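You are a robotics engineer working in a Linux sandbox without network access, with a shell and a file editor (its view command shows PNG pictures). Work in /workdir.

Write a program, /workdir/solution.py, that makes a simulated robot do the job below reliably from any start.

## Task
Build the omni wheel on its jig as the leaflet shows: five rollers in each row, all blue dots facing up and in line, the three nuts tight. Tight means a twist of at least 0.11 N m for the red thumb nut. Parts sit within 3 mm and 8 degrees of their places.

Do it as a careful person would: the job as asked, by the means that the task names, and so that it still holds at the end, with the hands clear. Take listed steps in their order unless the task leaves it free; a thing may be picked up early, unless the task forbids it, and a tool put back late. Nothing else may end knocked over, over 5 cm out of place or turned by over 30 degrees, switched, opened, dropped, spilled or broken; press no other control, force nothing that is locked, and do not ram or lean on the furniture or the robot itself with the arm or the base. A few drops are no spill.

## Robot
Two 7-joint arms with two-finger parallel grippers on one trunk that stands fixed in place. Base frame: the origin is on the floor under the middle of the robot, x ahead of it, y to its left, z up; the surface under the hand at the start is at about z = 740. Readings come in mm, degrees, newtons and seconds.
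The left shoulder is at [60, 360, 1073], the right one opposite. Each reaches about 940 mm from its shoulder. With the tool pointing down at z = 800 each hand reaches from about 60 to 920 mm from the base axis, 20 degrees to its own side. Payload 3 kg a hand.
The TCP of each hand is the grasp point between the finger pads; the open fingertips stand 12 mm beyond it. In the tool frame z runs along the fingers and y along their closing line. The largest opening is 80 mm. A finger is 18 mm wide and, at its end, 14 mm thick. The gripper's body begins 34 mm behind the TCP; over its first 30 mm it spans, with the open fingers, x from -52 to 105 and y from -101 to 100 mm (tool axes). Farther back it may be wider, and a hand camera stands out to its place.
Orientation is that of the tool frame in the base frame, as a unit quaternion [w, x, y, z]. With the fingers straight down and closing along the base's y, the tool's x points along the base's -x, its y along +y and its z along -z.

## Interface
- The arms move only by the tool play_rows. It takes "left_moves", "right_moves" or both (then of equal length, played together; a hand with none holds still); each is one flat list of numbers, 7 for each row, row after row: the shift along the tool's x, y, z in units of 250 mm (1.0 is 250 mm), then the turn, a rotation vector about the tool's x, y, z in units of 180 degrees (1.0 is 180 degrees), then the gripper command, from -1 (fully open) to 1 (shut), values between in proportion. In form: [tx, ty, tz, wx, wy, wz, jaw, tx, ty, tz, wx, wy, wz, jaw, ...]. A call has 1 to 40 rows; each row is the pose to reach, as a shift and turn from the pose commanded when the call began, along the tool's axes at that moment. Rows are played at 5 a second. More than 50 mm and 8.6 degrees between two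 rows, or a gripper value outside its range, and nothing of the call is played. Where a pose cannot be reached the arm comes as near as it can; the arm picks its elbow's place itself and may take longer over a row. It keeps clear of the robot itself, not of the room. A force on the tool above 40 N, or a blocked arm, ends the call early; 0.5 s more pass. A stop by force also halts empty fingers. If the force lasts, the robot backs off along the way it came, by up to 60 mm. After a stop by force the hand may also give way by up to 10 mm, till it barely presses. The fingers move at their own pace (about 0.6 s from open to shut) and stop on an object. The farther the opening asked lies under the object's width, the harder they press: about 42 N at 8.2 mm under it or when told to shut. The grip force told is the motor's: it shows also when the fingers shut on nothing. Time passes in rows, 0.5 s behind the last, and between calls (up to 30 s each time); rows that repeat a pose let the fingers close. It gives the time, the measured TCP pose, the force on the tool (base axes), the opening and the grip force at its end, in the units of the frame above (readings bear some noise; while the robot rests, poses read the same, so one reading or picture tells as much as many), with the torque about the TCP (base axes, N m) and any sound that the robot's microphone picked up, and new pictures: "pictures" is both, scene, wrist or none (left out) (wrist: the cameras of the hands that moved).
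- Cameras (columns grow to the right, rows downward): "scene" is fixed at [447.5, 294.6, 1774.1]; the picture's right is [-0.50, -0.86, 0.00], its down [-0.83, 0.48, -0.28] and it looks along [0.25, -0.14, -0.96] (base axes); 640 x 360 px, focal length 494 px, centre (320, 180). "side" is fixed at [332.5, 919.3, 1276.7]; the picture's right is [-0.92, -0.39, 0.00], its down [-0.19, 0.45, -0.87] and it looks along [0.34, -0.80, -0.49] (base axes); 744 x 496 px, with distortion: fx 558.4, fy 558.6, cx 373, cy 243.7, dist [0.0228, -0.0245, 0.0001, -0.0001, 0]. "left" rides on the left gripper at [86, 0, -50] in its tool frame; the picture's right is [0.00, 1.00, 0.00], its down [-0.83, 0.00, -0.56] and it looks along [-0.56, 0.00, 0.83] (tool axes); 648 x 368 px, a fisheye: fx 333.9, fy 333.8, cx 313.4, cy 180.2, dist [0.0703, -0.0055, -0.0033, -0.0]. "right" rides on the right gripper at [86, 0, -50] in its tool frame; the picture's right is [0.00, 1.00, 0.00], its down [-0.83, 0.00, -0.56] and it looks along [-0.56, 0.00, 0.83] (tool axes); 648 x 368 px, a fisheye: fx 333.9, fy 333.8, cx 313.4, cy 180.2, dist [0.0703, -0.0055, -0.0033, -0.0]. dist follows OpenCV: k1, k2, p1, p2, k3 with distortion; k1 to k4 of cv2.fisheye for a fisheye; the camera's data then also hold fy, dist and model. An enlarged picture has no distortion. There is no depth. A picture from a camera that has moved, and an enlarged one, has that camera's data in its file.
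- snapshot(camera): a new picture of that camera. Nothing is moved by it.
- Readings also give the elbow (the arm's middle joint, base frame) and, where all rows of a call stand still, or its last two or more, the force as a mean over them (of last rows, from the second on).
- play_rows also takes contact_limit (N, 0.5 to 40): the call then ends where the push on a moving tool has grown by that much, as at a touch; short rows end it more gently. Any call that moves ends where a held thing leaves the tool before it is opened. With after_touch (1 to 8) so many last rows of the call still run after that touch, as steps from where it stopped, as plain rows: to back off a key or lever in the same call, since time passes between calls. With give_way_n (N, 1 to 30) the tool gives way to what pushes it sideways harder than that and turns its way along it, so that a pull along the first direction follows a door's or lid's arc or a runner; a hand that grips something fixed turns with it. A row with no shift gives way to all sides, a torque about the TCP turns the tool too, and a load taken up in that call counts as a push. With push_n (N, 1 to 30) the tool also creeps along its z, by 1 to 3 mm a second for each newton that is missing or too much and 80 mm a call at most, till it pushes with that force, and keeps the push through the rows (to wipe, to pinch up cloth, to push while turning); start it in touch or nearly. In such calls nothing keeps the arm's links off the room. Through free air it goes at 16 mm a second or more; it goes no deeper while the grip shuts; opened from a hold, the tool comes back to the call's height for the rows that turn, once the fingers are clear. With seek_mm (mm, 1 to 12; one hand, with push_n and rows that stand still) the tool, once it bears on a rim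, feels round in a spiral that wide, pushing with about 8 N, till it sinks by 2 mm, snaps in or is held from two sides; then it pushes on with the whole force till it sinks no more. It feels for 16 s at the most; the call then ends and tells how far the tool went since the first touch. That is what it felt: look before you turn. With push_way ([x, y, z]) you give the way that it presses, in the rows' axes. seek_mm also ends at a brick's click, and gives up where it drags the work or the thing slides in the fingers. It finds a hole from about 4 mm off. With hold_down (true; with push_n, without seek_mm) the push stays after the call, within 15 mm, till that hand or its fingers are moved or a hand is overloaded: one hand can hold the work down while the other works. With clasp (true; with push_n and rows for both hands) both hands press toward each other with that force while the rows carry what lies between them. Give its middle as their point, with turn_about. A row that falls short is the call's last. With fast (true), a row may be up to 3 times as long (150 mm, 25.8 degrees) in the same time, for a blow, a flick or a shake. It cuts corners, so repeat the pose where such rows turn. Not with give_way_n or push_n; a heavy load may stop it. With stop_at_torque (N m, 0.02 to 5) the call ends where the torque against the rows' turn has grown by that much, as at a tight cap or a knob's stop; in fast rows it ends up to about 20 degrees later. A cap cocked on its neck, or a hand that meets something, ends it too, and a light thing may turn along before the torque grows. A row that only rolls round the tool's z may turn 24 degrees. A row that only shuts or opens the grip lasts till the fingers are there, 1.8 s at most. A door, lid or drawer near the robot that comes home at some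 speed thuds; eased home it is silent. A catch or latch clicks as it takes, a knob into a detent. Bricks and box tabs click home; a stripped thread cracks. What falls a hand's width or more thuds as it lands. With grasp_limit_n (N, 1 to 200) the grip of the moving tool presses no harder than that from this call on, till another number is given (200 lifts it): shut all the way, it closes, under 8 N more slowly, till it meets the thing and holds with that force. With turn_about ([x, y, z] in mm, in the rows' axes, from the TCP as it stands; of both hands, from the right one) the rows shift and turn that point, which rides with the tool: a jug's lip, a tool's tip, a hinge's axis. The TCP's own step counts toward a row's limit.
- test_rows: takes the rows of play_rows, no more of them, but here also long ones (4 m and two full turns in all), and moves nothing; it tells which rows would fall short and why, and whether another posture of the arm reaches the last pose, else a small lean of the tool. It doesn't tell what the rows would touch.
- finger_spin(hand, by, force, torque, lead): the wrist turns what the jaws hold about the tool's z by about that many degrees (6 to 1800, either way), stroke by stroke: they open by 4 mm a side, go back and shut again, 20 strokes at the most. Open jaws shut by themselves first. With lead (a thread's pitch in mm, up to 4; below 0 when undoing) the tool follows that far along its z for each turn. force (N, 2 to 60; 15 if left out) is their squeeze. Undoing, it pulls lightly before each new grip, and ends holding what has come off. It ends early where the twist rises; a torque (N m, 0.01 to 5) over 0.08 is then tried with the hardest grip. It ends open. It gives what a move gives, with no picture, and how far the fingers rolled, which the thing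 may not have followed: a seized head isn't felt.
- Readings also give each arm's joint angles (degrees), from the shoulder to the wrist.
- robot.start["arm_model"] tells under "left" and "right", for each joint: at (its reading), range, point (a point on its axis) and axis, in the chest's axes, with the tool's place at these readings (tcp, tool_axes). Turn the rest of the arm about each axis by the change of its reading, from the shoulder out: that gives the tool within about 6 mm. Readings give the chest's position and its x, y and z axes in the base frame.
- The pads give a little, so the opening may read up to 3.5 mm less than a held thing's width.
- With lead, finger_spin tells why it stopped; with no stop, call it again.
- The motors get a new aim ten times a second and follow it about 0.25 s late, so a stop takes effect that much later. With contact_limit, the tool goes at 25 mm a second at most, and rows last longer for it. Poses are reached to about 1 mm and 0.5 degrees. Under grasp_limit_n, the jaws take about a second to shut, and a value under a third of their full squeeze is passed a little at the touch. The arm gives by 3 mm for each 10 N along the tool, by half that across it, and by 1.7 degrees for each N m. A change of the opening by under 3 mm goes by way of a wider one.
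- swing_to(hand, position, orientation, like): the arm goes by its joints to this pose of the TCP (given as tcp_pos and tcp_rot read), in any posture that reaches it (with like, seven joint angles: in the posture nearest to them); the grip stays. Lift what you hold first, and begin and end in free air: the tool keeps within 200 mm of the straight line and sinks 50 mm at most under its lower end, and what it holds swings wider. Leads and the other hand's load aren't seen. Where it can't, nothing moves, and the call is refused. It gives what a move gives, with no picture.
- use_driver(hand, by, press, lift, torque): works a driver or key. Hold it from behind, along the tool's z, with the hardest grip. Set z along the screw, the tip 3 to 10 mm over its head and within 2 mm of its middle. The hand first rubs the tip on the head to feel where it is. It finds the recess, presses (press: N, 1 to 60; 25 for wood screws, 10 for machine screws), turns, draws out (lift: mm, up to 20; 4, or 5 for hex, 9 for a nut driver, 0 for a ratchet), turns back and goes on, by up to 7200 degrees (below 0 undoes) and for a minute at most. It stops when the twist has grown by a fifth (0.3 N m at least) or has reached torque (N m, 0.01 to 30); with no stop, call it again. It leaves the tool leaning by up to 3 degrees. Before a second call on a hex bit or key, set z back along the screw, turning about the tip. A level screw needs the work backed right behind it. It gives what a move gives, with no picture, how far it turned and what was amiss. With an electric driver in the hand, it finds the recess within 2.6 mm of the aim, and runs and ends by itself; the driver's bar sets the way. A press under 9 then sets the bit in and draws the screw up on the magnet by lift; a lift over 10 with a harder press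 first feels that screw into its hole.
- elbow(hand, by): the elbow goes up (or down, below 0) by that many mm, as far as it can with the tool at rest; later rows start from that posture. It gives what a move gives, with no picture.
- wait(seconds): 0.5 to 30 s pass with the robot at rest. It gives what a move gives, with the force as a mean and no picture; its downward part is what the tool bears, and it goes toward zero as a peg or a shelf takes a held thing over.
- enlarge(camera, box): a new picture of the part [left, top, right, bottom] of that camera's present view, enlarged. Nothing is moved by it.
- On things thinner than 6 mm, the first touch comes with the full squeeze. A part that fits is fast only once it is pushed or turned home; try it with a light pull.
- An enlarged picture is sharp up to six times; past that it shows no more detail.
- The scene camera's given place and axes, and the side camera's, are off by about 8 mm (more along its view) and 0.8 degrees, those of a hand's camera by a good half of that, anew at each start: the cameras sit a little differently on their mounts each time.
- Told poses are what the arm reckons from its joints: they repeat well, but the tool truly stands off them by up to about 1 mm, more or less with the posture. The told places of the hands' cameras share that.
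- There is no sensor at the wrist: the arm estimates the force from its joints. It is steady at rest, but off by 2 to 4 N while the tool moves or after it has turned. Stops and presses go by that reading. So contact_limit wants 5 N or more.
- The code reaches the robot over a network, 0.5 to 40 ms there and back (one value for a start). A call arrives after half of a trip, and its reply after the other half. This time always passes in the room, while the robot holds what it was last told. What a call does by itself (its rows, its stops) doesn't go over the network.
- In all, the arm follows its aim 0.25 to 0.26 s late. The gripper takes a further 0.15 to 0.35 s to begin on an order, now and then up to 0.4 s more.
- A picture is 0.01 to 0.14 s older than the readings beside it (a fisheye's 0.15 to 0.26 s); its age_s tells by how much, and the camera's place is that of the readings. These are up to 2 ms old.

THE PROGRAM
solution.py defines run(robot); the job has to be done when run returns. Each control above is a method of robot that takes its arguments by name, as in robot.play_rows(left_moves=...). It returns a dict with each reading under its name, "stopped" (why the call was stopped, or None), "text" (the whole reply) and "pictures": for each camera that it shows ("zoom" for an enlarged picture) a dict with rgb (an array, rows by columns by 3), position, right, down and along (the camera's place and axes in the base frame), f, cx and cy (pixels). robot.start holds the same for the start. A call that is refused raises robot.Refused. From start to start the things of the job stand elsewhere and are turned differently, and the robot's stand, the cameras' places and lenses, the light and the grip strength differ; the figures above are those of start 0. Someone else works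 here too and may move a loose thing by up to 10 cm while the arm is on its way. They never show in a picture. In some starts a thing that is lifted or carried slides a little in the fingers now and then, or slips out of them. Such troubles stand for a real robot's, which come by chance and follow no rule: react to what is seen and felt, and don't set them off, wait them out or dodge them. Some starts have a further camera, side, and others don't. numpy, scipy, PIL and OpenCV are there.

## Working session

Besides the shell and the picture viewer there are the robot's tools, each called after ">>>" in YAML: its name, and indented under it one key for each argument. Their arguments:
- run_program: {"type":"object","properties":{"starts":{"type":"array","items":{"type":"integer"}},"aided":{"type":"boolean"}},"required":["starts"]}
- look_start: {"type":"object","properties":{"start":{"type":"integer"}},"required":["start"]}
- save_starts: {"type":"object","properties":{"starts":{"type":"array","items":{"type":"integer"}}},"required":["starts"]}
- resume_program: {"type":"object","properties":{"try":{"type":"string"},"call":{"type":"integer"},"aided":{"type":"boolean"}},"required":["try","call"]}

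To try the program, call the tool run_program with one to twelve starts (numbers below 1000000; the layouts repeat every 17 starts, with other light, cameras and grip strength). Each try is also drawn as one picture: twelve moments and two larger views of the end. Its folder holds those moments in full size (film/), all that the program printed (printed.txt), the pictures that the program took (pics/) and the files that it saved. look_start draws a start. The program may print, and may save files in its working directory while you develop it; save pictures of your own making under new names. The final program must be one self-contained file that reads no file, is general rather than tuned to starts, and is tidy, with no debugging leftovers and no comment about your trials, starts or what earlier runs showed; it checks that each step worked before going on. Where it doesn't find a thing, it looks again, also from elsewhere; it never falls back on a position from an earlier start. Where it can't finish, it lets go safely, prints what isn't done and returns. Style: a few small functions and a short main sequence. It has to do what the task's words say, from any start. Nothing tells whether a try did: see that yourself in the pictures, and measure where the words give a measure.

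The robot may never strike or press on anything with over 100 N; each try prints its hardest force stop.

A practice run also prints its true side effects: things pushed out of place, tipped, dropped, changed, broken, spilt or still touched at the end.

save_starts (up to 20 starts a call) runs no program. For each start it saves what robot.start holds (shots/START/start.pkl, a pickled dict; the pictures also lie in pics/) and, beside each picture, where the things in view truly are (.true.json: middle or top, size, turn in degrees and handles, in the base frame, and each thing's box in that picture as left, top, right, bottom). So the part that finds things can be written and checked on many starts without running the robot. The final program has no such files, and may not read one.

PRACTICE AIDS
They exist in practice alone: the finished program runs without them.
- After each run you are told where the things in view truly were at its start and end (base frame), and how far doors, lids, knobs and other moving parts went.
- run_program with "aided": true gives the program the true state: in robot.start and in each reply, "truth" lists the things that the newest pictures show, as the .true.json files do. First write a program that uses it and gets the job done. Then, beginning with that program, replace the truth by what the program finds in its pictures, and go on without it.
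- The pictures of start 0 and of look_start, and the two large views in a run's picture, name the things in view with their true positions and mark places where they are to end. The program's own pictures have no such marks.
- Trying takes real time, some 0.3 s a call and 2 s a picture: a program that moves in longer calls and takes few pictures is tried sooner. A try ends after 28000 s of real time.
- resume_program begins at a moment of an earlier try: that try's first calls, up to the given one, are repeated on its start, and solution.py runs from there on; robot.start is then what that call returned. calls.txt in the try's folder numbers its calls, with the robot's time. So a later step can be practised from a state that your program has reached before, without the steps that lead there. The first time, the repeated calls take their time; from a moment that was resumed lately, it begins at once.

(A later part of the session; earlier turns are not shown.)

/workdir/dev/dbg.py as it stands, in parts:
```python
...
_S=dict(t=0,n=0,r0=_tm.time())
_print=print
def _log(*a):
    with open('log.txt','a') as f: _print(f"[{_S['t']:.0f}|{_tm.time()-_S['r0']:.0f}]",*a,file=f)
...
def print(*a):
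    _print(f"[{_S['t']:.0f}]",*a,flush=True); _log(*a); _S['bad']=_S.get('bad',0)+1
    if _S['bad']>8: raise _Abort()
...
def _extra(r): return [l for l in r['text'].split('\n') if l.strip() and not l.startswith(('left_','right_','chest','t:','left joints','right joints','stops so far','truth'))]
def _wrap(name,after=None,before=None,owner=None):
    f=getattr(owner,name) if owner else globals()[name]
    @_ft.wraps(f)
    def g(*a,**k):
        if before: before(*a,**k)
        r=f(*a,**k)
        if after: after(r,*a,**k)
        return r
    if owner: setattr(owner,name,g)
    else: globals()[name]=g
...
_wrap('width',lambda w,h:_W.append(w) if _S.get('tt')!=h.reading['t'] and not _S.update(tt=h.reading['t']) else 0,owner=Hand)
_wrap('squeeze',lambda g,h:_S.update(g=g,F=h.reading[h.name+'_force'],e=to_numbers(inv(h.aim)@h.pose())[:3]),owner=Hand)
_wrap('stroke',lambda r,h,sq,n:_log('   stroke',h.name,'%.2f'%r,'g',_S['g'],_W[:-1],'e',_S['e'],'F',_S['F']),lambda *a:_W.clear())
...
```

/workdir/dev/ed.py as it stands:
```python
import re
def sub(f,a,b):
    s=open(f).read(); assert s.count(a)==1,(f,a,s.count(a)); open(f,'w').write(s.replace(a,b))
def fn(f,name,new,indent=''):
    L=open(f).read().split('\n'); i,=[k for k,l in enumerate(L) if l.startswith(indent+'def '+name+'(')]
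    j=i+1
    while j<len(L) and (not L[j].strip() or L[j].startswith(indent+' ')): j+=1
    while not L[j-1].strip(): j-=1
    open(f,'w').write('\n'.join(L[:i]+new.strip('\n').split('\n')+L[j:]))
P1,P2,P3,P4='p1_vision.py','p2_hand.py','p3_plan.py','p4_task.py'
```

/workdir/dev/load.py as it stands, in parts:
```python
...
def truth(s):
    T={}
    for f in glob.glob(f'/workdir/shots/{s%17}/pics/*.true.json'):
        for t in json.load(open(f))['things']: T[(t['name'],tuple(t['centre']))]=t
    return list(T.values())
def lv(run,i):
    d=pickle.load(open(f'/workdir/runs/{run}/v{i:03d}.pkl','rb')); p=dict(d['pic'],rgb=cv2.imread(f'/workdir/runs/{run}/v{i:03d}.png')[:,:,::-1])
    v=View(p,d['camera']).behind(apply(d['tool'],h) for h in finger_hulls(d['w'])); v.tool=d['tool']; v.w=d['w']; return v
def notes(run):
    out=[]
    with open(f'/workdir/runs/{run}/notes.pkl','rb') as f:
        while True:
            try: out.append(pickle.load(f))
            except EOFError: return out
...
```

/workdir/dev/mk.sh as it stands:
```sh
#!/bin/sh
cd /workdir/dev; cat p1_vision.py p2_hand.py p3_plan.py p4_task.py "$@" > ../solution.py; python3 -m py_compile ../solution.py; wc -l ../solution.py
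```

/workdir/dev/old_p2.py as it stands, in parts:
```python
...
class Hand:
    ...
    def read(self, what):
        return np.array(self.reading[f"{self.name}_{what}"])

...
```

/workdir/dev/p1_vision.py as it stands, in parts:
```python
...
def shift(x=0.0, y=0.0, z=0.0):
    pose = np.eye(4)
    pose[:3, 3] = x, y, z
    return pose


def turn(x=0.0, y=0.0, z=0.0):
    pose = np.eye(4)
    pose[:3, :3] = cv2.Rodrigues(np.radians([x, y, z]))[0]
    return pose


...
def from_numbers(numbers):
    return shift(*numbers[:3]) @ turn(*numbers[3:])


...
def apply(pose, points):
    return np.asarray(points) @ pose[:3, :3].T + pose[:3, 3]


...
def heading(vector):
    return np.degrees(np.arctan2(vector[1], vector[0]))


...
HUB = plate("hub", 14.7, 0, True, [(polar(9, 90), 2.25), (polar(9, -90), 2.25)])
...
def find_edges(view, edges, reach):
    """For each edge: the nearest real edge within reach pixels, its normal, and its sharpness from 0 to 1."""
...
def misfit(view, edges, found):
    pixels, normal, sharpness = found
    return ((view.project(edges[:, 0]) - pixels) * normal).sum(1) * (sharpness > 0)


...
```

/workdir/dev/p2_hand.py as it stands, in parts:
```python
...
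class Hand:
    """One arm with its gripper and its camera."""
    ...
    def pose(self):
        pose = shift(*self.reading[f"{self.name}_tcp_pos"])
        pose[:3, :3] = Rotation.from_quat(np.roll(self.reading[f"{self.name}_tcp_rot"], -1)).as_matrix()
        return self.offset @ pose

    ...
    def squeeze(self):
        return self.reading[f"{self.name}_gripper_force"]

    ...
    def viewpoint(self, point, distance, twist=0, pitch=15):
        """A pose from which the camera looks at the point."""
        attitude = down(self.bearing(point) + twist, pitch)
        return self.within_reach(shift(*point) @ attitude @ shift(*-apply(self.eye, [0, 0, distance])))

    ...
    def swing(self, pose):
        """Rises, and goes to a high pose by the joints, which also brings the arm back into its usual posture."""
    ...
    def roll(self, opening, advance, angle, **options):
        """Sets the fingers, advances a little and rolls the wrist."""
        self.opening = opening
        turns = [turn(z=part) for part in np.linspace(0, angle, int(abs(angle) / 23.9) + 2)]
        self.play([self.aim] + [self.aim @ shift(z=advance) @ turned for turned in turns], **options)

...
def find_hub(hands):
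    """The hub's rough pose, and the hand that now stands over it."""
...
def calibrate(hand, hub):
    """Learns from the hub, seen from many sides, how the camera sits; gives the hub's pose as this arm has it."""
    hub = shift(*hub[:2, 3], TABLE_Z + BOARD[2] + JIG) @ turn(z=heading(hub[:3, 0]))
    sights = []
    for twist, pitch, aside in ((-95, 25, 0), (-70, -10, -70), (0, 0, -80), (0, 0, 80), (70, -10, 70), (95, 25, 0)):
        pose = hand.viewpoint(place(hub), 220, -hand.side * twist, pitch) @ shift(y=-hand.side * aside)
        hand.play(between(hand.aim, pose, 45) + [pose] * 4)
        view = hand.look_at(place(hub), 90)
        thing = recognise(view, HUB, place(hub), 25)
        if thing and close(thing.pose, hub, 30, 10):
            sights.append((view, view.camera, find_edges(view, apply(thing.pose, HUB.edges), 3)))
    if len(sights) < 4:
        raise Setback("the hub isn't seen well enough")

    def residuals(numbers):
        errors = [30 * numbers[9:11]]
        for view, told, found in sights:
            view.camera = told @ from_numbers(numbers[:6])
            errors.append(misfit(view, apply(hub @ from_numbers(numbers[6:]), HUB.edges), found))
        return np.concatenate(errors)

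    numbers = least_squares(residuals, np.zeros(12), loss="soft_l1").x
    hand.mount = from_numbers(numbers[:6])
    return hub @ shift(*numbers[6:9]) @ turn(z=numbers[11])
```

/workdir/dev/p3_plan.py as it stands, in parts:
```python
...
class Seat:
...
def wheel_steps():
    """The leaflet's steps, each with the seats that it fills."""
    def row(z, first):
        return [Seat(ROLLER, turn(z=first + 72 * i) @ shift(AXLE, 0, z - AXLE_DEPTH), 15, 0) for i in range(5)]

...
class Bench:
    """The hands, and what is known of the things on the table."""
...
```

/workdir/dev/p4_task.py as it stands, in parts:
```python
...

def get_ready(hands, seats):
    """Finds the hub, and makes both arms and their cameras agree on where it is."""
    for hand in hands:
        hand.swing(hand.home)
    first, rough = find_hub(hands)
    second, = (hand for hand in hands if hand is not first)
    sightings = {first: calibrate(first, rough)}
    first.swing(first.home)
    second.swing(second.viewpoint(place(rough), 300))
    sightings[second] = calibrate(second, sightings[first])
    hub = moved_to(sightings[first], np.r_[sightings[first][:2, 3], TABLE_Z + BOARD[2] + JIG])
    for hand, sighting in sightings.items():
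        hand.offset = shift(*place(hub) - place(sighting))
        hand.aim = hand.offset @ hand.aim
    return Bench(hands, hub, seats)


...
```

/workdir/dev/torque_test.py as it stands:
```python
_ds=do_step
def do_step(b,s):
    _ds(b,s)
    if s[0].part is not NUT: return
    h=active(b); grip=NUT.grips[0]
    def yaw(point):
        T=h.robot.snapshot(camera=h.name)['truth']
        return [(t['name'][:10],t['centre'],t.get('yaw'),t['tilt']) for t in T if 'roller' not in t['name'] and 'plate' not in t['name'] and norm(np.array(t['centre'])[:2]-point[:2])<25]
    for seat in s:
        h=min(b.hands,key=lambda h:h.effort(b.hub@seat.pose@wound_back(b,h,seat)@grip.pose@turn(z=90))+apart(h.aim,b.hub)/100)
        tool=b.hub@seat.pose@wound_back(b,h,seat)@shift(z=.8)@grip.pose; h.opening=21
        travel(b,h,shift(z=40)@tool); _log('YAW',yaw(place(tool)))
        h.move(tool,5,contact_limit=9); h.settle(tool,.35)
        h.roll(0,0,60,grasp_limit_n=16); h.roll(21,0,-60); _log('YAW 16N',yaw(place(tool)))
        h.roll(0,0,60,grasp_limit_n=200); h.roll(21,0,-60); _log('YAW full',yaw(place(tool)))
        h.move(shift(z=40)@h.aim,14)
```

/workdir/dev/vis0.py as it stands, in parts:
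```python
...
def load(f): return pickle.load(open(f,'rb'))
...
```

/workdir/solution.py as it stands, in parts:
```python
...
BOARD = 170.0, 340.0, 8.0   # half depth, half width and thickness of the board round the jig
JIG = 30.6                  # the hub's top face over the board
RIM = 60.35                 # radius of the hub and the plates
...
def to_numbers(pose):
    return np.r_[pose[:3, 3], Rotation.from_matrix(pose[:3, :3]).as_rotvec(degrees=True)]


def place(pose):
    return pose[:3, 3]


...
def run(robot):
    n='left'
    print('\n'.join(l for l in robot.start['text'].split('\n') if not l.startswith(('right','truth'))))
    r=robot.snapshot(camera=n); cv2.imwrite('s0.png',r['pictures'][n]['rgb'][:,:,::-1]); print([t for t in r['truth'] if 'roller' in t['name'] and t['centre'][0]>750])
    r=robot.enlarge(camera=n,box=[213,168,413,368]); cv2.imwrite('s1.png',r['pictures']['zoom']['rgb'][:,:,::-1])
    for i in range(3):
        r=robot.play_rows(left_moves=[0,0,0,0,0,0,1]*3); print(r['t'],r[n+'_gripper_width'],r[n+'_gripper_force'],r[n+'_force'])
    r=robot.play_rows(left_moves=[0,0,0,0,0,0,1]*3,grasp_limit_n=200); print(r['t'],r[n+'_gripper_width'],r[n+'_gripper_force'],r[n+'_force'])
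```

```bash
cd /workdir/dev && cat > t_cal.py <<'EOF'
exec(open('load.py').read())
for run in sorted(x.split('/')[-1] for x in glob.glob('/workdir/runs/0[12][128]_*')):
    try: N=[n for n in notes(run) if n['kind']=='rec' and n['part']=='hub' and n['found']]
    except Exception as e: continue
    for hand in ('right','left'):
        S=[]
        for n in N:
            if pickle.load(open(f'/workdir/runs/{run}/v{n["id"]:03d}.pkl','rb'))['hand']!=hand: continue
            v=lv(run,n['id']); S.append((v,v.camera,find_edges(v,apply(n['found'][1],HUB.edges),3))); p=n['found'][1]
        if not S: continue
        hub=shift(*p[:2,3],778.6)@turn(z=heading(p[:3,0]))
        out=[]
        for w in (0,30,300):
            def res(x):
                e=[30*x[9:11],[w*x[8]]]
                for v,t,f in S:
                    v.camera=t@from_numbers(x[:6]); e.append(misfit(v,apply(hub@from_numbers(x[6:]),HUB.edges),f))
                return np.concatenate(e)
            r=least_squares(res,np.zeros(12),loss='soft_l1'); out.append((r.x,r.cost))
        print(run,hand,out[0][0],round(out[0][1]),'| d',out[1][0]-out[0][0],round(out[1][1]),round(out[2][1]))
EOF
python3 t_cal.py
```

```text
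011_start0 right [ 0.32 -2.86  1.21  0.22 -0.26 -0.27  2.96 -2.02 -0.37 -0.01 -0.1   0.24] 385 | d [ 0.    0.06 -0.06  0.01  0.   -0.   -0.   -0.    0.07 -0.    0.    0.  ] 394 414
011_start0 left [-2.51 -1.8   7.53  0.63  0.19 -0.21 -0.43  3.42 -0.51  0.04 -0.1   0.26] 256 | d [-0.    0.05 -0.05  0.01  0.    0.   -0.    0.    0.06  0.    0.   -0.  ] 269 320
011_start11 right [-3.52 -3.22 -7.02  0.06  0.01  0.28  5.55 -1.49 -0.69  0.02 -0.07 -0.26] 334 | d [-0.    0.07 -0.06  0.01  0.    0.   -0.   -0.    0.07 -0.    0.   -0.  ] 353 432
011_start11 left [-0.28  0.46  3.13  0.15  0.31 -0.05  0.41 -0.76 -0.56  0.04 -0.05  0.1 ] 236 | d [-0.    0.05 -0.05  0.01  0.   -0.   -0.    0.    0.06  0.    0.    0.  ] 251 312
011_start3 right [ 0.98 -3.93 -5.49  0.23  0.77  0.43 -0.05 -6.91 -0.66  0.09 -0.07 -0.27] 224 | d [ 0.    0.06 -0.05  0.01 -0.    0.   -0.   -0.    0.06 -0.    0.   -0.  ] 242 322
011_start3 left [ 1.51 -1.11 -3.64 -0.22 -0.16  0.08  1.16  0.32 -0.04  0.07 -0.11 -0.1 ] 227 | d [ 0.    0.02 -0.02  0.   -0.   -0.   -0.    0.    0.02 -0.    0.    0.  ] 227 227
011_start7 right [ 1.4  -0.63 -3.09 -0.09  0.19  0.22 -1.15 -1.79 -0.56  0.   -0.03 -0.14] 306 | d [-0.    0.05 -0.05  0.01  0.    0.   -0.   -0.    0.07 -0.    0.   -0.  ] 321 376
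011_start7 left [-4.26 -1.05 -7.34  0.5   0.24  0.27 -0.48  5.27  0.01 -0.01  0.02 -0.28] 286 | d [-0.   -0.    0.01 -0.    0.   -0.    0.   -0.   -0.01  0.   -0.    0.  ] 286 286
012_start0 right [ 0.15 -2.83  1.44  0.28 -0.21 -0.21  3.04 -2.19 -0.71  0.01 -0.09  0.17] 300 | d [ 0.    0.06 -0.05  0.01 -0.   -0.   -0.   -0.    0.06 -0.    0.   -0.  ] 319 412
012_start0 left [-2.62 -2.13  7.92  0.6   0.21 -0.24 -0.39  3.64 -0.82  0.04 -0.11  0.3 ] 246 | d [ 0.    0.05 -0.05  0.01  0.    0.   -0.    0.    0.06 -0.    0.   -0.  ] 269 399
012_start11 right [-3.38 -3.14 -7.04  0.08 -0.04  0.17  5.5  -1.52 -0.88  0.01 -0.07 -0.18] 219 | d [-0.    0.06 -0.05  0.01  0.   -0.   -0.   -0.    0.07 -0.    0.    0.  ] 244 380
012_start11 left [-0.71  0.92  2.52  0.22  0.43 -0.18  0.3  -0.82 -0.01  0.02 -0.06  0.26] 309 | d [-0.    0.   -0.    0.    0.   -0.   -0.    0.    0.01  0.    0.    0.  ] 309 309
012_start3 right [ 1.3  -3.29 -6.03  0.34  0.74  0.43 -0.39 -6.9  -0.38  0.07 -0.07 -0.28] 303 | d [ 0.    0.06 -0.06  0.01 -0.    0.   -0.   -0.    0.07 -0.    0.    0.  ] 312 333
012_start3 left [ 0.68 -1.02 -3.8  -0.19 -0.    0.11  0.96  0.47  0.    0.09 -0.17 -0.08] 425 | d [ 0. -0.  0. -0. -0. -0.  0. -0. -0.  0. -0.  0.] 425 425
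012_start5 right [-2.1  -0.94 -3.52 -0.   -0.02 -0.07  2.55 -0.04 -0.4   0.12  0.01  0.08] 208 | d [-0.    0.06 -0.05  0.01  0.    0.   -0.   -0.    0.07 -0.    0.   -0.  ] 218 244
012_start5 left [ 1.99 -1.8  -0.57  0.43 -0.28 -0.03  2.86  2.28 -0.25  0.08 -0.02 -0.04] 279 | d [ 0.    0.05 -0.05  0.01 -0.    0.   -0.    0.    0.06 -0.    0.   -0.  ] 285 294
018_start0 right [ 0.11 -2.6   1.34  0.32 -0.2  -0.19  2.99 -2.08 -0.63  0.01 -0.09  0.18] 282 | d [ 0.    0.06 -0.05  0.01 -0.   -0.   -0.   -0.    0.06 -0.    0.    0.  ] 299 370
018_start0 left [-2.2  -1.72  7.65  0.67  0.11 -0.13 -0.37  3.41 -0.76  0.05 -0.11  0.15] 241 | d [ 0.    0.05 -0.05  0.01 -0.    0.   -0.    0.    0.06 -0.    0.   -0.  ] 262 378
018_start1 right [-1.92 -3.15  3.1  -0.04  0.17 -0.13  2.32 -1.25 -0.97  0.01  0.11  0.16] 305 | d [-0.    0.05 -0.05  0.01  0.   -0.   -0.   -0.    0.06 -0.    0.   -0.  ] 332 494
018_start1 left [-1.48 -0.78 -0.5  -0.11  0.05  0.01 -0.6   0.89  0.68 -0.1   0.06 -0.1 ] 603 | d [-0.   -0.05  0.06 -0.    0.   -0.    0.   -0.01 -0.08  0.   -0.    0.  ] 621 689
018_start11 right [-3.33 -3.16 -6.68  0.11 -0.07  0.11  5.66 -1.55 -1.43  0.01 -0.05 -0.14] 365 | d [-0.01  0.08 -0.06  0.01  0.    0.   -0.   -0.    0.08 -0.    0.   -0.  ] 405 672
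018_start11 left [-0.8   0.03  3.34  0.07  0.44 -0.15  0.47 -0.66 -0.59  0.03 -0.03  0.23] 286 | d [-0.    0.06 -0.05  0.01  0.   -0.   -0.    0.    0.06  0.    0.   -0.  ] 302 369
018_start3 right [ 1.13 -3.69 -5.88  0.26  0.75  0.49 -0.13 -6.96 -0.33  0.08 -0.08 -0.35] 252 | d [ 0.    0.06 -0.05  0.01 -0.    0.   -0.   -0.    0.07 -0.    0.   -0.  ] 260 276
018_start3 left [ 1.88 -0.62 -3.93 -0.08 -0.29  0.16  1.27  0.49 -0.01  0.08 -0.1  -0.22] 466 | d [-0.    0.01 -0.01  0.   -0.    0.   -0.    0.    0.01 -0.    0.   -0.  ] 466 466
021_start17 right [-2.74  0.2   5.59 -0.16  0.07  0.23  0.63  2.89 -0.83  0.04 -0.01 -0.2 ] 306 | d [-0.    0.05 -0.05  0.    0.   -0.   -0.   -0.    0.06  0.    0.    0.  ] 329 461
021_start17 left [ 0.79  1.66 -0.92 -0.23 -0.58 -0.05 -2.26 -1.39 -1.95  0.02 -0.22  0.1 ] 389 | d [ 0.    0.1  -0.06  0.02 -0.   -0.   -0.    0.    0.08 -0.    0.01  0.  ] 446 854
021_start19 right [-0.13  2.92 -9.18 -0.26 -0.23 -0.15 -0.51  2.49 -0.52  0.01 -0.04  0.14] 235 | d [ 0.    0.05 -0.05  0.01 -0.    0.   -0.   -0.    0.07 -0.    0.   -0.  ] 248 293
021_start19 left [-0.34  2.25 -4.77  0.03  0.03  0.19 -1.03 -0.96 -0.5   0.06 -0.01 -0.19] 239 | d [ 0.    0.05 -0.05  0.01 -0.   -0.   -0.    0.    0.06  0.    0.   -0.  ] 252 296
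021_start21 right [ 3.53  2.88 -5.98 -0.37 -0.23 -0.37 -3.9   1.59 -0.61  0.2   0.15  0.21] 57463 | d [ 0.01  0.08 -0.06  0.01 -0.    0.   -0.   -0.    0.07 -0.    0.   -0.  ] 57479 57536
021_start21 left [ 2.34 -0.76  1.67 -0.44 -0.06 -0.02  1.01 -2.29 -0.54 -0.07  0.    0.02] 347 | d [-0.    0.05 -0.05  0.01  0.   -0.   -0.    0.    0.06 -0.    0.    0.  ] 361 413
021_start22 right [ 1.86  1.06  7.91 -0.17 -0.04 -0.4  -2.94  1.55 -0.61  0.01 -0.01  0.41] 346 | d [ 0.    0.04 -0.05  0.   -0.   -0.   -0.   -0.    0.06 -0.    0.    0.  ] 363 437
021_start22 left [-2.52  0.3  -1.87  0.04 -0.33 -0.03 -2.91  2.39 -0.43 -0.01  0.04 -0.04] 205 | d [ 0.    0.05 -0.05  0.01 -0.    0.   -0.    0.    0.06  0.    0.   -0.  ] 216 250
```

```bash
cd /workdir/dev && python3 - <<'EOF'
exec(open('load.py').read())
for s in (0,1,2,3):
    for t in truth(s):
        if 'roller' not in t['name'] or s==0: print(s,{k:v for k,v in t.items() if k!='box'})
EOF
grep -h "FITTED roller" ../runs/021_start19/log.txt ../runs/018_start0/log.txt
```

```text
0 {'name': 'orange middle plate', 'centre': [747.0, 320.0, 774.0], 'size': [121.0, 121.0, 24.0], 'yaw': -90.0, 'tilt': 0, 'foot_top_z': [762.0, 785.0]}
0 {'name': 'silver side plate', 'centre': [748.0, -60.0, 767.0], 'size': [121.0, 118.0, 9.0], 'yaw': -90.0, 'tilt': 0, 'foot_top_z': [762.0, 771.0]}
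0 {'name': 'black roller', 'centre': [462.0, -35.0, 751.0], 'size': [48.0, 22.0, 22.0], 'yaw': 173.0, 'tilt': 0, 'foot_top_z': [740.0, 762.0]}
0 {'name': 'black roller', 'centre': [699.0, 462.0, 759.0], 'size': [48.0, 22.0, 22.0], 'yaw': 32.0, 'tilt': 0, 'foot_top_z': [748.0, 770.0]}
0 {'name': 'black roller', 'centre': [628.0, 529.0, 751.0], 'size': [48.0, 22.0, 22.0], 'yaw': -22.0, 'tilt': 0, 'foot_top_z': [740.0, 762.0]}
0 {'name': 'black roller', 'centre': [559.0, 150.0, 759.0], 'size': [48.0, 22.0, 22.0], 'yaw': -120.0, 'tilt': 0, 'foot_top_z': [748.0, 770.0]}
0 {'name': 'black roller', 'centre': [613.0, 458.0, 759.0], 'size': [48.0, 22.0, 22.0], 'yaw': -23.0, 'tilt': 0, 'foot_top_z': [748.0, 770.0]}
0 {'name': 'black roller', 'centre': [471.0, -138.0, 751.0], 'size': [48.0, 22.0, 22.0], 'yaw': -138.0, 'tilt': 135, 'foot_top_z': [735.0, 767.0]}
0 {'name': 'black roller', 'centre': [460.0, 66.0, 751.0], 'size': [48.0, 22.0, 22.0], 'yaw': 129.0, 'tilt': 0, 'foot_top_z': [740.0, 762.0]}
0 {'name': 'black roller', 'centre': [633.0, -172.0, 759.0], 'size': [48.0, 22.0, 22.0], 'yaw': -156.0, 'tilt': 0, 'foot_top_z': [748.0, 770.0]}
0 {'name': 'black roller', 'centre': [785.0, 110.0, 759.0], 'size': [48.0, 22.0, 22.0], 'yaw': 143.0, 'tilt': 0, 'foot_top_z': [748.0, 770.0]}
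0 {'name': 'black roller', 'centre': [591.0, 21.0, 759.0], 'size': [48.0, 22.0, 22.0], 'yaw': 6.0, 'tilt': 0, 'foot_top_z': [748.0, 770.0]}
0 {'name': 'red thumb nut', 'centre': [493.0, 344.0, 747.0], 'size': [14.0, 14.0, 11.0], 'yaw': -92.0, 'tilt': 90, 'foot_top_z': [737.0, 756.0]}
0 {'name': 'red thumb nut', 'centre': [700.0, 38.0, 753.0], 'size': [14.0, 14.0, 11.0], 'yaw': 10.0, 'tilt': 0, 'foot_top_z': [748.0, 759.0]}
0 {'name': 'red thumb nut', 'centre': [703.0, 230.0, 753.0], 'size': [14.0, 14.0, 11.0], 'yaw': 94.0, 'tilt': 0, 'foot_top_z': [748.0, 759.0]}
0 {'name': 'silver wheel hub', 'centre': [674.0, 130.0, 791.0], 'size': [121.0, 118.0, 54.0], 'yaw': -90.0, 'tilt': 0, 'foot_top_z': [764.0, 818.0]}
1 {'name': 'orange middle plate', 'centre': [747.0, 220.0, 774.0], 'size': [121.0, 121.0, 24.0], 'yaw': -90.0, 'tilt': 0, 'foot_top_z': [762.0, 785.0]}
1 {'name': 'silver side plate', 'centre': [748.0, -160.0, 767.0], 'size': [121.0, 118.0, 9.0], 'yaw': -90.0, 'tilt': 0, 'foot_top_z': [762.0, 771.0]}
1 {'name': 'red thumb nut', 'centre': [445.0, 141.0, 745.0], 'size': [14.0, 14.0, 11.0], 'yaw': 91.0, 'tilt': 0, 'foot_top_z': [740.0, 751.0]}
1 {'name': 'red thumb nut', 'centre': [644.0, 114.0, 753.0], 'size': [14.0, 14.0, 11.0], 'yaw': 155.0, 'tilt': 0, 'foot_top_z': [748.0, 759.0]}
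1 {'name': 'red thumb nut', 'centre': [828.0, -2.0, 753.0], 'size': [14.0, 14.0, 11.0], 'yaw': -91.0, 'tilt': 0, 'foot_top_z': [748.0, 759.0]}
1 {'name': 'silver wheel hub', 'centre': [674.0, 30.0, 791.0], 'size': [121.0, 118.0, 54.0], 'yaw': -90.0, 'tilt': 0, 'foot_top_z': [764.0, 818.0]}
2 {'name': 'orange middle plate', 'centre': [747.0, 220.0, 774.0], 'size': [121.0, 121.0, 24.0], 'yaw': -90.0, 'tilt': 0, 'foot_top_z': [762.0, 785.0]}
2 {'name': 'silver side plate', 'centre': [748.0, -160.0, 767.0], 'size': [121.0, 118.0, 9.0], 'yaw': -90.0, 'tilt': 0, 'foot_top_z': [762.0, 771.0]}
2 {'name': 'red thumb nut', 'centre': [820.0, 150.0, 753.0], 'size': [14.0, 14.0, 11.0], 'yaw': -76.0, 'tilt': 0, 'foot_top_z': [748.0, 759.0]}
2 {'name': 'red thumb nut', 'centre': [749.0, 90.0, 753.0], 'size': [14.0, 14.0, 11.0], 'yaw': -109.0, 'tilt': 0, 'foot_top_z': [748.0, 759.0]}
2 {'name': 'red thumb nut', 'centre': [750.0, -27.0, 753.0], 'size': [14.0, 14.0, 11.0], 'yaw': -28.0, 'tilt': 0, 'foot_top_z': [748.0, 759.0]}
2 {'name': 'silver wheel hub', 'centre': [674.0, 30.0, 791.0], 'size': [121.0, 118.0, 54.0], 'yaw': -90.0, 'tilt': 0, 'foot_top_z': [764.0, 818.0]}
3 {'name': 'orange middle plate', 'centre': [797.0, 220.0, 774.0], 'size': [121.0, 121.0, 24.0], 'yaw': -90.0, 'tilt': 0, 'foot_top_z': [762.0, 785.0]}
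3 {'name': 'silver side plate', 'centre': [798.0, -160.0, 767.0], 'size': [121.0, 118.0, 9.0], 'yaw': -90.0, 'tilt': 0, 'foot_top_z': [762.0, 771.0]}
3 {'name': 'red thumb nut', 'centre': [804.0, -57.0, 753.0], 'size': [14.0, 14.0, 11.0], 'yaw': -137.0, 'tilt': 0, 'foot_top_z': [748.0, 759.0]}
3 {'name': 'red thumb nut', 'centre': [652.0, 62.0, 753.0], 'size': [14.0, 14.0, 11.0], 'yaw': 16.0, 'tilt': 0, 'foot_top_z': [748.0, 759.0]}
3 {'name': 'red thumb nut', 'centre': [591.0, -335.0, 745.0], 'size': [14.0, 14.0, 11.0], 'yaw': 17.0, 'tilt': 0, 'foot_top_z': [740.0, 751.0]}
3 {'name': 'silver wheel hub', 'centre': [724.0, 30.0, 791.0], 'size': [121.0, 118.0, 54.0], 'yaw': -90.0, 'tilt': 0, 'foot_top_z': [764.0, 818.0]}
[175|227] FITTED roller 2 left twist -9 [-0.01  0.1  -2.16  0.11 -0.04  0.02] F [-2.6, 1.4, 3.5]
[200|252] FITTED roller 4 left twist -41 [ 0.06 -0.29 -0.1  -0.13 -0.19  0.04] F [-1.1, -1.0, 3.0]
[226|283] FITTED roller 3 right twist 4 [-0.12  0.53 -0.03 -0.29  0.16  0.15] F [0.3, -2.4, -0.2]
[256|326] FITTED roller 1 left twist -84 [ 0.46  0.04 -1.35  0.16 -0.04 -0.44] F [-0.6, 0.7, 0.5]
[284|373] FITTED roller 0 right twist -31 [ 0.47 -0.27 -0.33  0.13 -0.22 -0.03] F [-0.4, 1.9, 2.2]
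[346|489] FITTED roller 10 left twist -7 [-0.11  0.33 -0.04 -0.02 -0.11 -0.15] F [0.5, 1.3, 0.3]
[374|536] FITTED roller 8 left twist 30 [-0.56  0.43 -2.54  0.13  0.12  0.03] F [0.2, -0.1, 0.6]
[400|579] FITTED roller 9 right twist 42 [ 0.01 -0.25 -0.1  -0.1  -0.04 -0.26] F [-3.7, -2.3, 4.0]
[426|621] FITTED roller 6 right twist 3 [ 0.87  0.5  -0.23  0.01  0.02 -0.29] F [-0.6, -1.5, -1.3]
[452|660] FITTED roller 7 right twist 72 [-0.02 -0.18 -0.03 -0.13 -0.33 -0.45] F [-0.5, 1.0, 0.2]
[161|274] FITTED roller 1 left twist 87 [ 0.29 -0.14 -0.34  0.06 -0.1   0.05] F [1.0, 0.4, -0.5]
[190|317] FITTED roller 0 left twist 18 [ 0.17 -0.3  -0.65 -0.01 -0.11  0.01] F [0.0, -0.5, 1.2]
[212|352] FITTED roller 2 left twist -18 [-0.2  -0.13 -1.24  0.14 -0.29 -0.36] F [0.0, 0.5, 0.3]
[242|389] FITTED roller 3 right twist -4 [-0.33 -0.46 -0.29  0.07  0.15  0.17] F [0.1, 1.0, -2.0]
[272|424] FITTED roller 4 right twist 73 [ 0.11  0.   -0.05  0.07 -0.48 -0.21] F [0.0, 1.4, 2.4]
[332|503] FITTED roller 7 left twist -56 [ 0.29  0.39 -0.35  0.19 -0.13 -0.13] F [0.9, -0.9, -0.3]
[358|539] FITTED roller 10 left twist -15 [-0.01 -0.04 -0.63 -0.36 -0.   -0.03] F [-0.5, 0.1, 0.1]
[383|571] FITTED roller 6 left twist 53 [-0.07  0.04 -0.1   0.18  0.18 -0.12] F [-0.1, 0.3, 0.7]
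[410|608] FITTED roller 8 left twist 22 [-0.37 -0.03  0.03  0.12 -0.34  0.09] F [1.2, 0.2, -0.4]
[440|648] FITTED roller 9 left twist 97 [ 0.92 -0.31 -0.01 -0.31 -0.36 -0.11] F [-0.6, -0.5, 1.7]
```

```bash
cd /workdir/dev && mkdir -p bak3 && cp p*.py dbg.py bak3/ && python3 - <<'EOF'
from ed import *
sub(P1,"JIG = 30.6                  # the hub's top face over the board","JIG = 30.1                  # the hub's top edges over the board")
sub(P2,"""    hand.mount = from_numbers(numbers[:6])
    return hub @ shift(*numbers[6:9]) @ turn(z=numbers[11])""","""    too_high = inv(hand.eye) @ shift(z=numbers[8]) @ hand.eye     # the joints tell heights better than the views
    hand.mount = too_high @ from_numbers(numbers[:6])
    return hub @ shift(*numbers[6:8]) @ turn(z=numbers[11])""")
fn(P4,'get_ready','''
def get_ready(hands, seats):
    """Finds the hub, and makes both arms and their cameras agree on where it is."""
    for hand in hands:
        hand.swing(hand.home)
    first, rough = find_hub(hands)
    second, = (hand for hand in hands if hand is not first)
    hub = calibrate(first, rough)
    first.swing(first.home)
    second.swing(second.viewpoint(place(hub), 300))
    second.offset = shift(*place(hub) - place(calibrate(second, hub)))
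    second.aim = second.offset @ second.aim
    return Bench(hands, hub, seats)
''')
sub('dbg.py',"""_wrap('squeeze',lambda g,h:_S.update(g=g,F=h.reading[h.name+'_force'],e=to_numbers(inv(h.aim)@h.pose())[:3]),owner=Hand)""",
"""_wrap('roll',None,lambda h,*a,**k:_S.update(g=h.squeeze(),F=h.reading[h.name+'_force'],e=to_numbers(inv(h.aim)@h.pose())[:3]),owner=Hand)""")
sub('dbg.py',"""        if before: before(*a,**k)
        r=f(*a,**k)
        if after: after(r,*a,**k)
""","""        _safe(before,*a,**k)
        r=f(*a,**k)
        _safe(after,r,*a,**k)
""")
sub('dbg.py',"def _wrap(","""def _safe(_f,*a,**k):
    try:
        if _f: _f(*a,**k)
    except _Abort: raise
    except Exception as e: _log('HOOK ERROR',repr(e))
def _wrap(""")
EOF
cat > t_mock.py <<'EOF'
# dry run of the nut stage with a kinematic stand-in
import pickle,types,os,sys
os.makedirs('/tmp/mock',exist_ok=True); os.chdir('/tmp/mock'); open('log.txt','w')
exec(open('/workdir/solution.py').read())
S=pickle.load(open('/workdir/shots/2/start.pkl','rb'))
class R:
    class Refused(Exception): pass
    start=S
    def __init__(s): s.r=dict(S); s.n=0
    def pose(s,h):
        p=shift(*s.r[h+'_tcp_pos']); p[:3,:3]=Rotation.from_quat(np.roll(s.r[h+'_tcp_rot'],-1)).as_matrix(); return p
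    def put(s,h,p):
        s.r=dict(s.r); s.r[h+'_tcp_pos']=place(p).tolist(); s.r[h+'_tcp_rot']=np.roll(Rotation.from_matrix(p[:3,:3]).as_quat(),1).tolist(); s.r['t']+=1; s.r['stopped']=None; s.r['text']=''; return s.r
    def play_rows(s,left_moves=None,right_moves=None,**k):
        h='left' if left_moves else 'right'; row=np.array((left_moves or right_moves)[-7:])
        p=s.pose(h)@from_numbers(row[:6]*np.repeat([250,180],3)); r=s.put(h,p)
        r[h+'_gripper_width']=max(13.3+.35*np.cos(8*np.radians(heading(p[:3,0]))),(1-row[6])*40); r[h+'_gripper_force']=25; return r
    def swing_to(s,hand,position,orientation,like):
        p=shift(*position); p[:3,:3]=Rotation.from_quat(np.roll(orientation,-1)).as_matrix(); return s.put(hand,p)
    def snapshot(s,camera,**k): return dict(pictures={camera:dict(S['pictures'][camera])},truth=[dict(name='red nut',centre=[675,30,817],yaw=1,tilt=0)])
    def enlarge(s,camera,**k): return dict(pictures={'zoom':dict(S['pictures'][camera])})
r=R(); st=pickle.load(open('/workdir/runs/021_start19/step12.state','rb'))
hands=[Hand(r,'right'),Hand(r,'left')]; steps=wheel_steps(); b=Bench(hands,st['hub'],sum(steps.values(),[]))
for x in b.seats: x.filled=True
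def check_seat(b,h,s): s.height=0.3
for x in steps['nuts']: x.height=4
do_step(b,steps['nuts']); _print(open('log.txt').read())
EOF
./mk.sh dbg.py torque_test.py && python3 t_mock.py | cut -c1-220
```

```text
1377 ../solution.py
[0|0] STEP nut
[0|0] SCREW
[1|0]   swing left 1.0s [0. 0. 0. 0. 0. 0.] [-1.5, -21.2, 4.9, 147.7, 2.1, 53.5, 1.7] []
[2|0]   wheel v1 0.15 [ 0.  -0.  38.4  0. ]
[15|0]    stroke right 0.15 g 25 [13.408677623404696, 13.5337877355776, 12.957534707120242, 13.408677534075766, 13.533787730505207, 12.957534685289643, 13.408677701756138, 13.533787581850023, 12.957534650291334, 13.40867
[17|0]   wheel v2 0.15 [ 0.  -0.  38.4  0. ]
[17|0] TIGHT
[17|0] SCREW
[18|0]   wheel v3 0.14 [ 0.  -0.  38.4  0. ]
[31|0]    stroke right 0.15 g 25 [13.649957511036934, 13.129744139998117, 13.120298338486458, 13.64995751048056, 13.12974408110692, 13.120298469311626, 13.64995751354467, 13.129743916708287, 13.120298580225564, 13.649957
[33|0]   wheel v4 0.14 [ 0.  -0.  38.4  0. ]
[33|0] TIGHT
[33|0] SCREW
[34|1]   wheel v5 0.16 [ 0.  -0.  38.4  0. ]
[47|1]    stroke right 0.15 g 25 [13.120298580225565, 13.649957514101024, 13.129743975599473, 13.120298449400373, 13.649957511036934, 13.129744139998113, 13.120298338486462, 13.64995751048056, 13.129744081106919, 13.1202
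[49|1]   wheel v6 0.16 [ 0.  -0.  38.4  0. ]
[49|1] TIGHT
[50|1]   wheel v7 0.13 [ 0.  -0.  38.4  0. ]
[51|1] YAW [('red nut', [675, 30, 817], 1, 0)]
[54|1] YAW 16N [('red nut', [675, 30, 817], 1, 0)]
[56|1] YAW full [('red nut', [675, 30, 817], 1, 0)]
[58|1] YAW [('red nut', [675, 30, 817], 1, 0)]
[61|1] YAW 16N [('red nut', [675, 30, 817], 1, 0)]
[63|1] YAW full [('red nut', [675, 30, 817], 1, 0)]
[65|1] YAW [('red nut', [675, 30, 817], 1, 0)]
[68|1] YAW 16N [('red nut', [675, 30, 817], 1, 0)]
[70|1] YAW full [('red nut', [675, 30, 817], 1, 0)]
```

>>> run_program:
  starts: [17,19,23,24]
  aided: true

```text
start 17: the program ran to its end; ended at 688 s after 504 calls; force stops 5, the hardest at 47 N; side effects: wj omni hub was pushed out of place; wj omni nut0 is still touched; picture: runs/023_start17/film.png
truly, at the start (base frame, mm): orange middle plate middle [747.0, 320.0, 774.0], turned -90.0 degrees; silver side plate middle [748.0, -60.0, 767.0], turned -90.0 degrees; black roller middle [462.0, -35.0, 751.0], turned 173.0 degrees; black roller middle [699.0, 462.0, 759.0], turned 32.0 degrees; black roller middle [628.0, 529.0, 751.0], turned -22.0 degrees; black roller middle [559.0, 150.0, 759.0], turned -120.0 degrees; black roller middle [613.0, 458.0, 759.0], turned -23.0 degrees; black roller middle [471.0, -138.0, 751.0], turned -138.0 degrees; black roller middle [460.0, 66.0, 751.0], turned 129.0 degrees; black roller middle [633.0, -172.0, 759.0], turned -156.0 degrees; black roller middle [785.0, 110.0, 759.0], turned 143.0 degrees; black roller middle [591.0, 21.0, 759.0], turned 6.0 degrees; red thumb nut middle [493.0, 344.0, 747.0], turned -92.0 degrees; red thumb nut middle [700.0, 38.0, 753.0], turned 10.0 degrees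; red thumb nut middle [703.0, 230.0, 753.0], turned 94.0 degrees; silver wheel hub middle [674.0, 130.0, 791.0], turned -90.0 degrees
truly, at the end (base frame, mm): orange middle plate middle [479.0, 3.0, 773.0], turned -19.0 degrees; silver side plate middle [479.0, 4.0, 789.0], turned -19.0 degrees; black roller middle [532.0, 3.0, 762.0], turned -90.0 degrees; black roller middle [428.0, 4.0, 778.0], turned 90.0 degrees; black roller middle [520.0, -28.0, 785.0], turned 54.0 degrees; black roller middle [440.0, 33.0, 755.0], turned -127.0 degrees; black roller middle [463.0, 51.0, 781.0], turned 18.0 degrees; black roller middle [463.0, -46.0, 781.0], turned -19.0 degrees; black roller middle [496.0, -46.0, 759.0], turned -162.0 degrees; black roller middle [521.0, 32.0, 785.0], turned -55.0 degrees; black roller middle [497.0, 52.0, 759.0], turned 161.0 degrees; black roller middle [439.0, -27.0, 755.0], turned 125.0 degrees; red thumb nut middle [457.0, -1.0, 802.0], turned 160.0 degrees; red thumb nut middle [397.0, -100.0, 745.0], turned -29.0 degrees; red thumb nut middle [366.0, -1.0, 745.0], turned 16.0 degrees; silver wheel hub middle [480.0, 2.0, 774.0], turned -19.0 degrees
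[269] Trying again: a roller has left its seat.
[273] Trying again: a roller has left its seat.
[570] Trying again: the nut doesn't take the thread from this end.
[678] Trying again: the nut doesn't go in.
[682] Trying again: the hand isn't free.
[684] Trying again: the hand isn't free.
[686] Trying again: the hand isn't free.
[687] Trying again: the hand isn't free.
[688] Trying again: the hand isn't free.
aborted

start 19: the program ran to its end; ended at 931 s after 582 calls; force stops 4, the hardest at 48 N; side effects: wj omni hub was pushed out of place; wj omni nut0 is still touched; picture: runs/023_start19/film.png
truly, at the start (base frame, mm): orange middle plate middle [747.0, 220.0, 774.0], turned -90.0 degrees; silver side plate middle [748.0, -160.0, 767.0], turned -90.0 degrees; black roller middle [640.0, 358.0, 759.0], turned 71.0 degrees; black roller middle [483.0, 313.0, 751.0], turned 152.0 degrees; black roller middle [509.0, 236.0, 759.0], turned -11.0 degrees; black roller middle [824.0, 19.0, 759.0], turned 154.0 degrees; black roller middle [467.0, 101.0, 751.0], turned -138.0 degrees; black roller middle [559.0, -67.0, 759.0], turned 47.0 degrees; black roller middle [452.0, -72.0, 751.0], turned -117.0 degrees; black roller middle [480.0, -257.0, 751.0], turned -99.0 degrees; black roller middle [581.0, -356.0, 751.0], turned -47.0 degrees; black roller middle [711.0, -287.0, 759.0], turned 180.0 degrees; red thumb nut middle [820.0, 150.0, 753.0], turned -76.0 degrees; red thumb nut middle [749.0, 90.0, 753.0], turned -109.0 degrees; red thumb nut middle [750.0, -27.0, 753.0], turned -28.0 degrees; silver wheel hub middle [674.0, 30.0, 791.0], turned -90.0 degrees
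truly, at the end (base frame, mm): orange middle plate middle [440.0, -8.0, 766.0], turned 175.0 degrees; silver side plate middle [440.0, -9.0, 783.0], turned 175.0 degrees; black roller middle [407.0, -46.0, 775.0], turned -40.0 degrees; black roller middle [444.0, 43.0, 776.0], turned -4.0 degrees; black roller middle [487.0, -26.0, 752.0], turned -113.0 degrees; black roller middle [393.0, 11.0, 775.0], turned 68.0 degrees; black roller middle [390.0, -19.0, 752.0], turned 104.0 degrees; black roller middle [473.0, 31.0, 752.0], turned -41.0 degrees; black roller middle [413.0, 36.0, 752.0], turned -149.0 degrees; black roller middle [467.0, -51.0, 775.0], turned -148.0 degrees; black roller middle [490.0, 4.0, 776.0], turned -76.0 degrees; black roller middle [436.0, -58.0, 752.0], turned -5.0 degrees; red thumb nut middle [459.0, 2.0, 793.0], turned 145.0 degrees; red thumb nut middle [423.0, 5.0, 793.0], turned 154.0 degrees; red thumb nut middle [438.0, -28.0, 798.0], turned 78.0 degrees; silver wheel hub middle [440.0, -6.0, 767.0], turned 175.0 degrees
[796] Trying again: the right hand didn't arrive: stopped in row 17 (right hand): the held thing left the tool; the commanded pose is now the measured one.
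[873] Trying again: the nut has slid in the fingers.
[878] Trying again: the hand isn't free.
[884] Trying again: no nut is within reach.
[904] Trying again: the nut is no longer there.
[924] Trying again: the nut has slid in the fingers.
[929] Trying again: the hand isn't free.
[930] Trying again: the hand isn't free.
[931] Trying again: the hand isn't free.
aborted

start 23: the program ran to its end; ended at 909 s after 601 calls; force stops 7, the hardest at 47 N; side effects: wj omni hub was pushed out of place; wj omni cover is still touched; wj omni nut2 is still touched; picture: runs/023_start23/film.png
truly, at the start (base frame, mm): orange middle plate middle [747.0, 270.0, 774.0], turned -90.0 degrees; silver side plate middle [748.0, -110.0, 767.0], turned -90.0 degrees; black roller middle [566.0, 56.0, 759.0], turned 3.0 degrees; black roller middle [522.0, -18.0, 759.0], turned -133.0 degrees; black roller middle [450.0, 271.0, 751.0], turned 40.0 degrees; black roller middle [801.0, 73.0, 759.0], turned 27.0 degrees; black roller middle [527.0, 385.0, 759.0], turned 170.0 degrees; black roller middle [488.0, 188.0, 753.0], turned -10.0 degrees; black roller middle [683.0, 180.0, 759.0], turned 12.0 degrees; black roller middle [648.0, -19.0, 759.0], turned -144.0 degrees; black roller middle [428.0, -145.0, 751.0], turned 115.0 degrees; black roller middle [513.0, 110.0, 759.0], turned -148.0 degrees; red thumb nut middle [594.0, 6.0, 753.0], turned 177.0 degrees; red thumb nut middle [532.0, -84.0, 753.0], turned 93.0 degrees; red thumb nut middle [580.0, 102.0, 753.0], turned 108.0 degrees; silver wheel hub middle [674.0, 80.0, 791.0], turned -90.0 degrees
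truly, at the end (base frame, mm): orange middle plate middle [449.0, 57.0, 771.0], turned -154.0 degrees; silver side plate middle [448.0, 57.0, 787.0], turned -154.0 degrees; black roller middle [404.0, 81.0, 753.0], turned -118.0 degrees; black roller middle [493.0, 34.0, 783.0], turned -118.0 degrees; black roller middle [439.0, 7.0, 781.0], turned -9.0 degrees; black roller middle [472.0, 11.0, 759.0], turned 26.0 degrees; black roller middle [426.0, 103.0, 777.0], turned 26.0 degrees; black roller middle [485.0, 93.0, 781.0], turned -46.0 degrees; black roller middle [500.0, 64.0, 759.0], turned -82.0 degrees; black roller middle [459.0, 107.0, 755.0], turned 170.0 degrees; black roller middle [398.0, 50.0, 777.0], turned 98.0 degrees; black roller middle [413.0, 22.0, 755.0], turned 134.0 degrees; red thumb nut middle [445.0, -13.0, 745.0], turned -120.0 degrees; red thumb nut middle [426.0, 60.0, 795.0], turned -177.0 degrees; red thumb nut middle [459.0, 76.0, 797.0], turned 32.0 degrees; silver wheel hub middle [448.0, 59.0, 771.0], turned -154.0 degrees
[831] Trying again: something is in the way of the nut.
[897] Trying again: the nut doesn't go in.
[900] Trying again: the hand isn't free.
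[902] Trying again: the hand isn't free.
[904] Trying again: the hand isn't free.
[905] Trying again: the hand isn't free.
[906] Trying again: the hand isn't free.
[908] Trying again: the hand isn't free.
[909] Trying again: the hand isn't free.
aborted

start 24: the program ran to its end; ended at 978 s after 650 calls; force stops 0; side effects: none; picture: runs/023_start24/film.png
truly, at the start (base frame, mm): orange middle plate middle [747.0, 220.0, 774.0], turned -90.0 degrees; silver side plate middle [748.0, -160.0, 767.0], turned -90.0 degrees; black roller middle [401.0, 142.0, 751.0], turned 142.0 degrees; black roller middle [587.0, 269.0, 759.0], turned -109.0 degrees; black roller middle [467.0, 94.0, 751.0], turned -100.0 degrees; black roller middle [797.0, 97.0, 759.0], turned 119.0 degrees; black roller middle [578.0, 353.0, 759.0], turned -82.0 degrees; black roller middle [516.0, -195.0, 759.0], turned -4.0 degrees; black roller middle [650.0, -65.0, 759.0], turned 12.0 degrees; black roller middle [538.0, -77.0, 759.0], turned -105.0 degrees; black roller middle [617.0, -317.0, 756.0], turned -101.0 degrees; black roller middle [788.0, -59.0, 759.0], turned -79.0 degrees; red thumb nut middle [631.0, 135.0, 753.0], turned -18.0 degrees; red thumb nut middle [726.0, -204.0, 753.0], turned -180.0 degrees; red thumb nut middle [695.0, 172.0, 753.0], turned -94.0 degrees; silver wheel hub middle [674.0, 30.0, 791.0], turned -90.0 degrees
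truly, at the end (base frame, mm): orange middle plate middle [674.0, 28.0, 790.0], turned -92.0 degrees; silver side plate middle [675.0, 28.0, 807.0], turned -92.0 degrees; black roller middle [660.0, 77.0, 799.0], turned -164.0 degrees; black roller middle [714.0, -3.0, 799.0], turned -128.0 degrees; black roller middle [691.0, 76.0, 776.0], turned -20.0 degrees; black roller middle [634.0, 59.0, 776.0], turned 52.0 degrees; black roller middle [623.0, 30.0, 799.0], turned -92.0 degrees; black roller middle [657.0, -19.0, 799.0], turned -20.0 degrees; black roller middle [688.0, -20.0, 776.0], turned 16.0 degrees; black roller middle [725.0, 26.0, 776.0], turned -92.0 degrees; black roller middle [716.0, 56.0, 799.0], turned -56.0 degrees; black roller middle [632.0, 0.0, 776.0], turned -56.0 degrees; red thumb nut middle [695.0, 28.0, 817.0], turned -11.0 degrees; red thumb nut middle [663.0, 11.0, 817.0], turned -80.0 degrees; red thumb nut middle [664.0, 47.0, 817.0], turned -99.0 degrees
[92] Trying again: the nut is no longer there.
[717] Trying again: no nut is within reach.
[973] The wheel is built.
```

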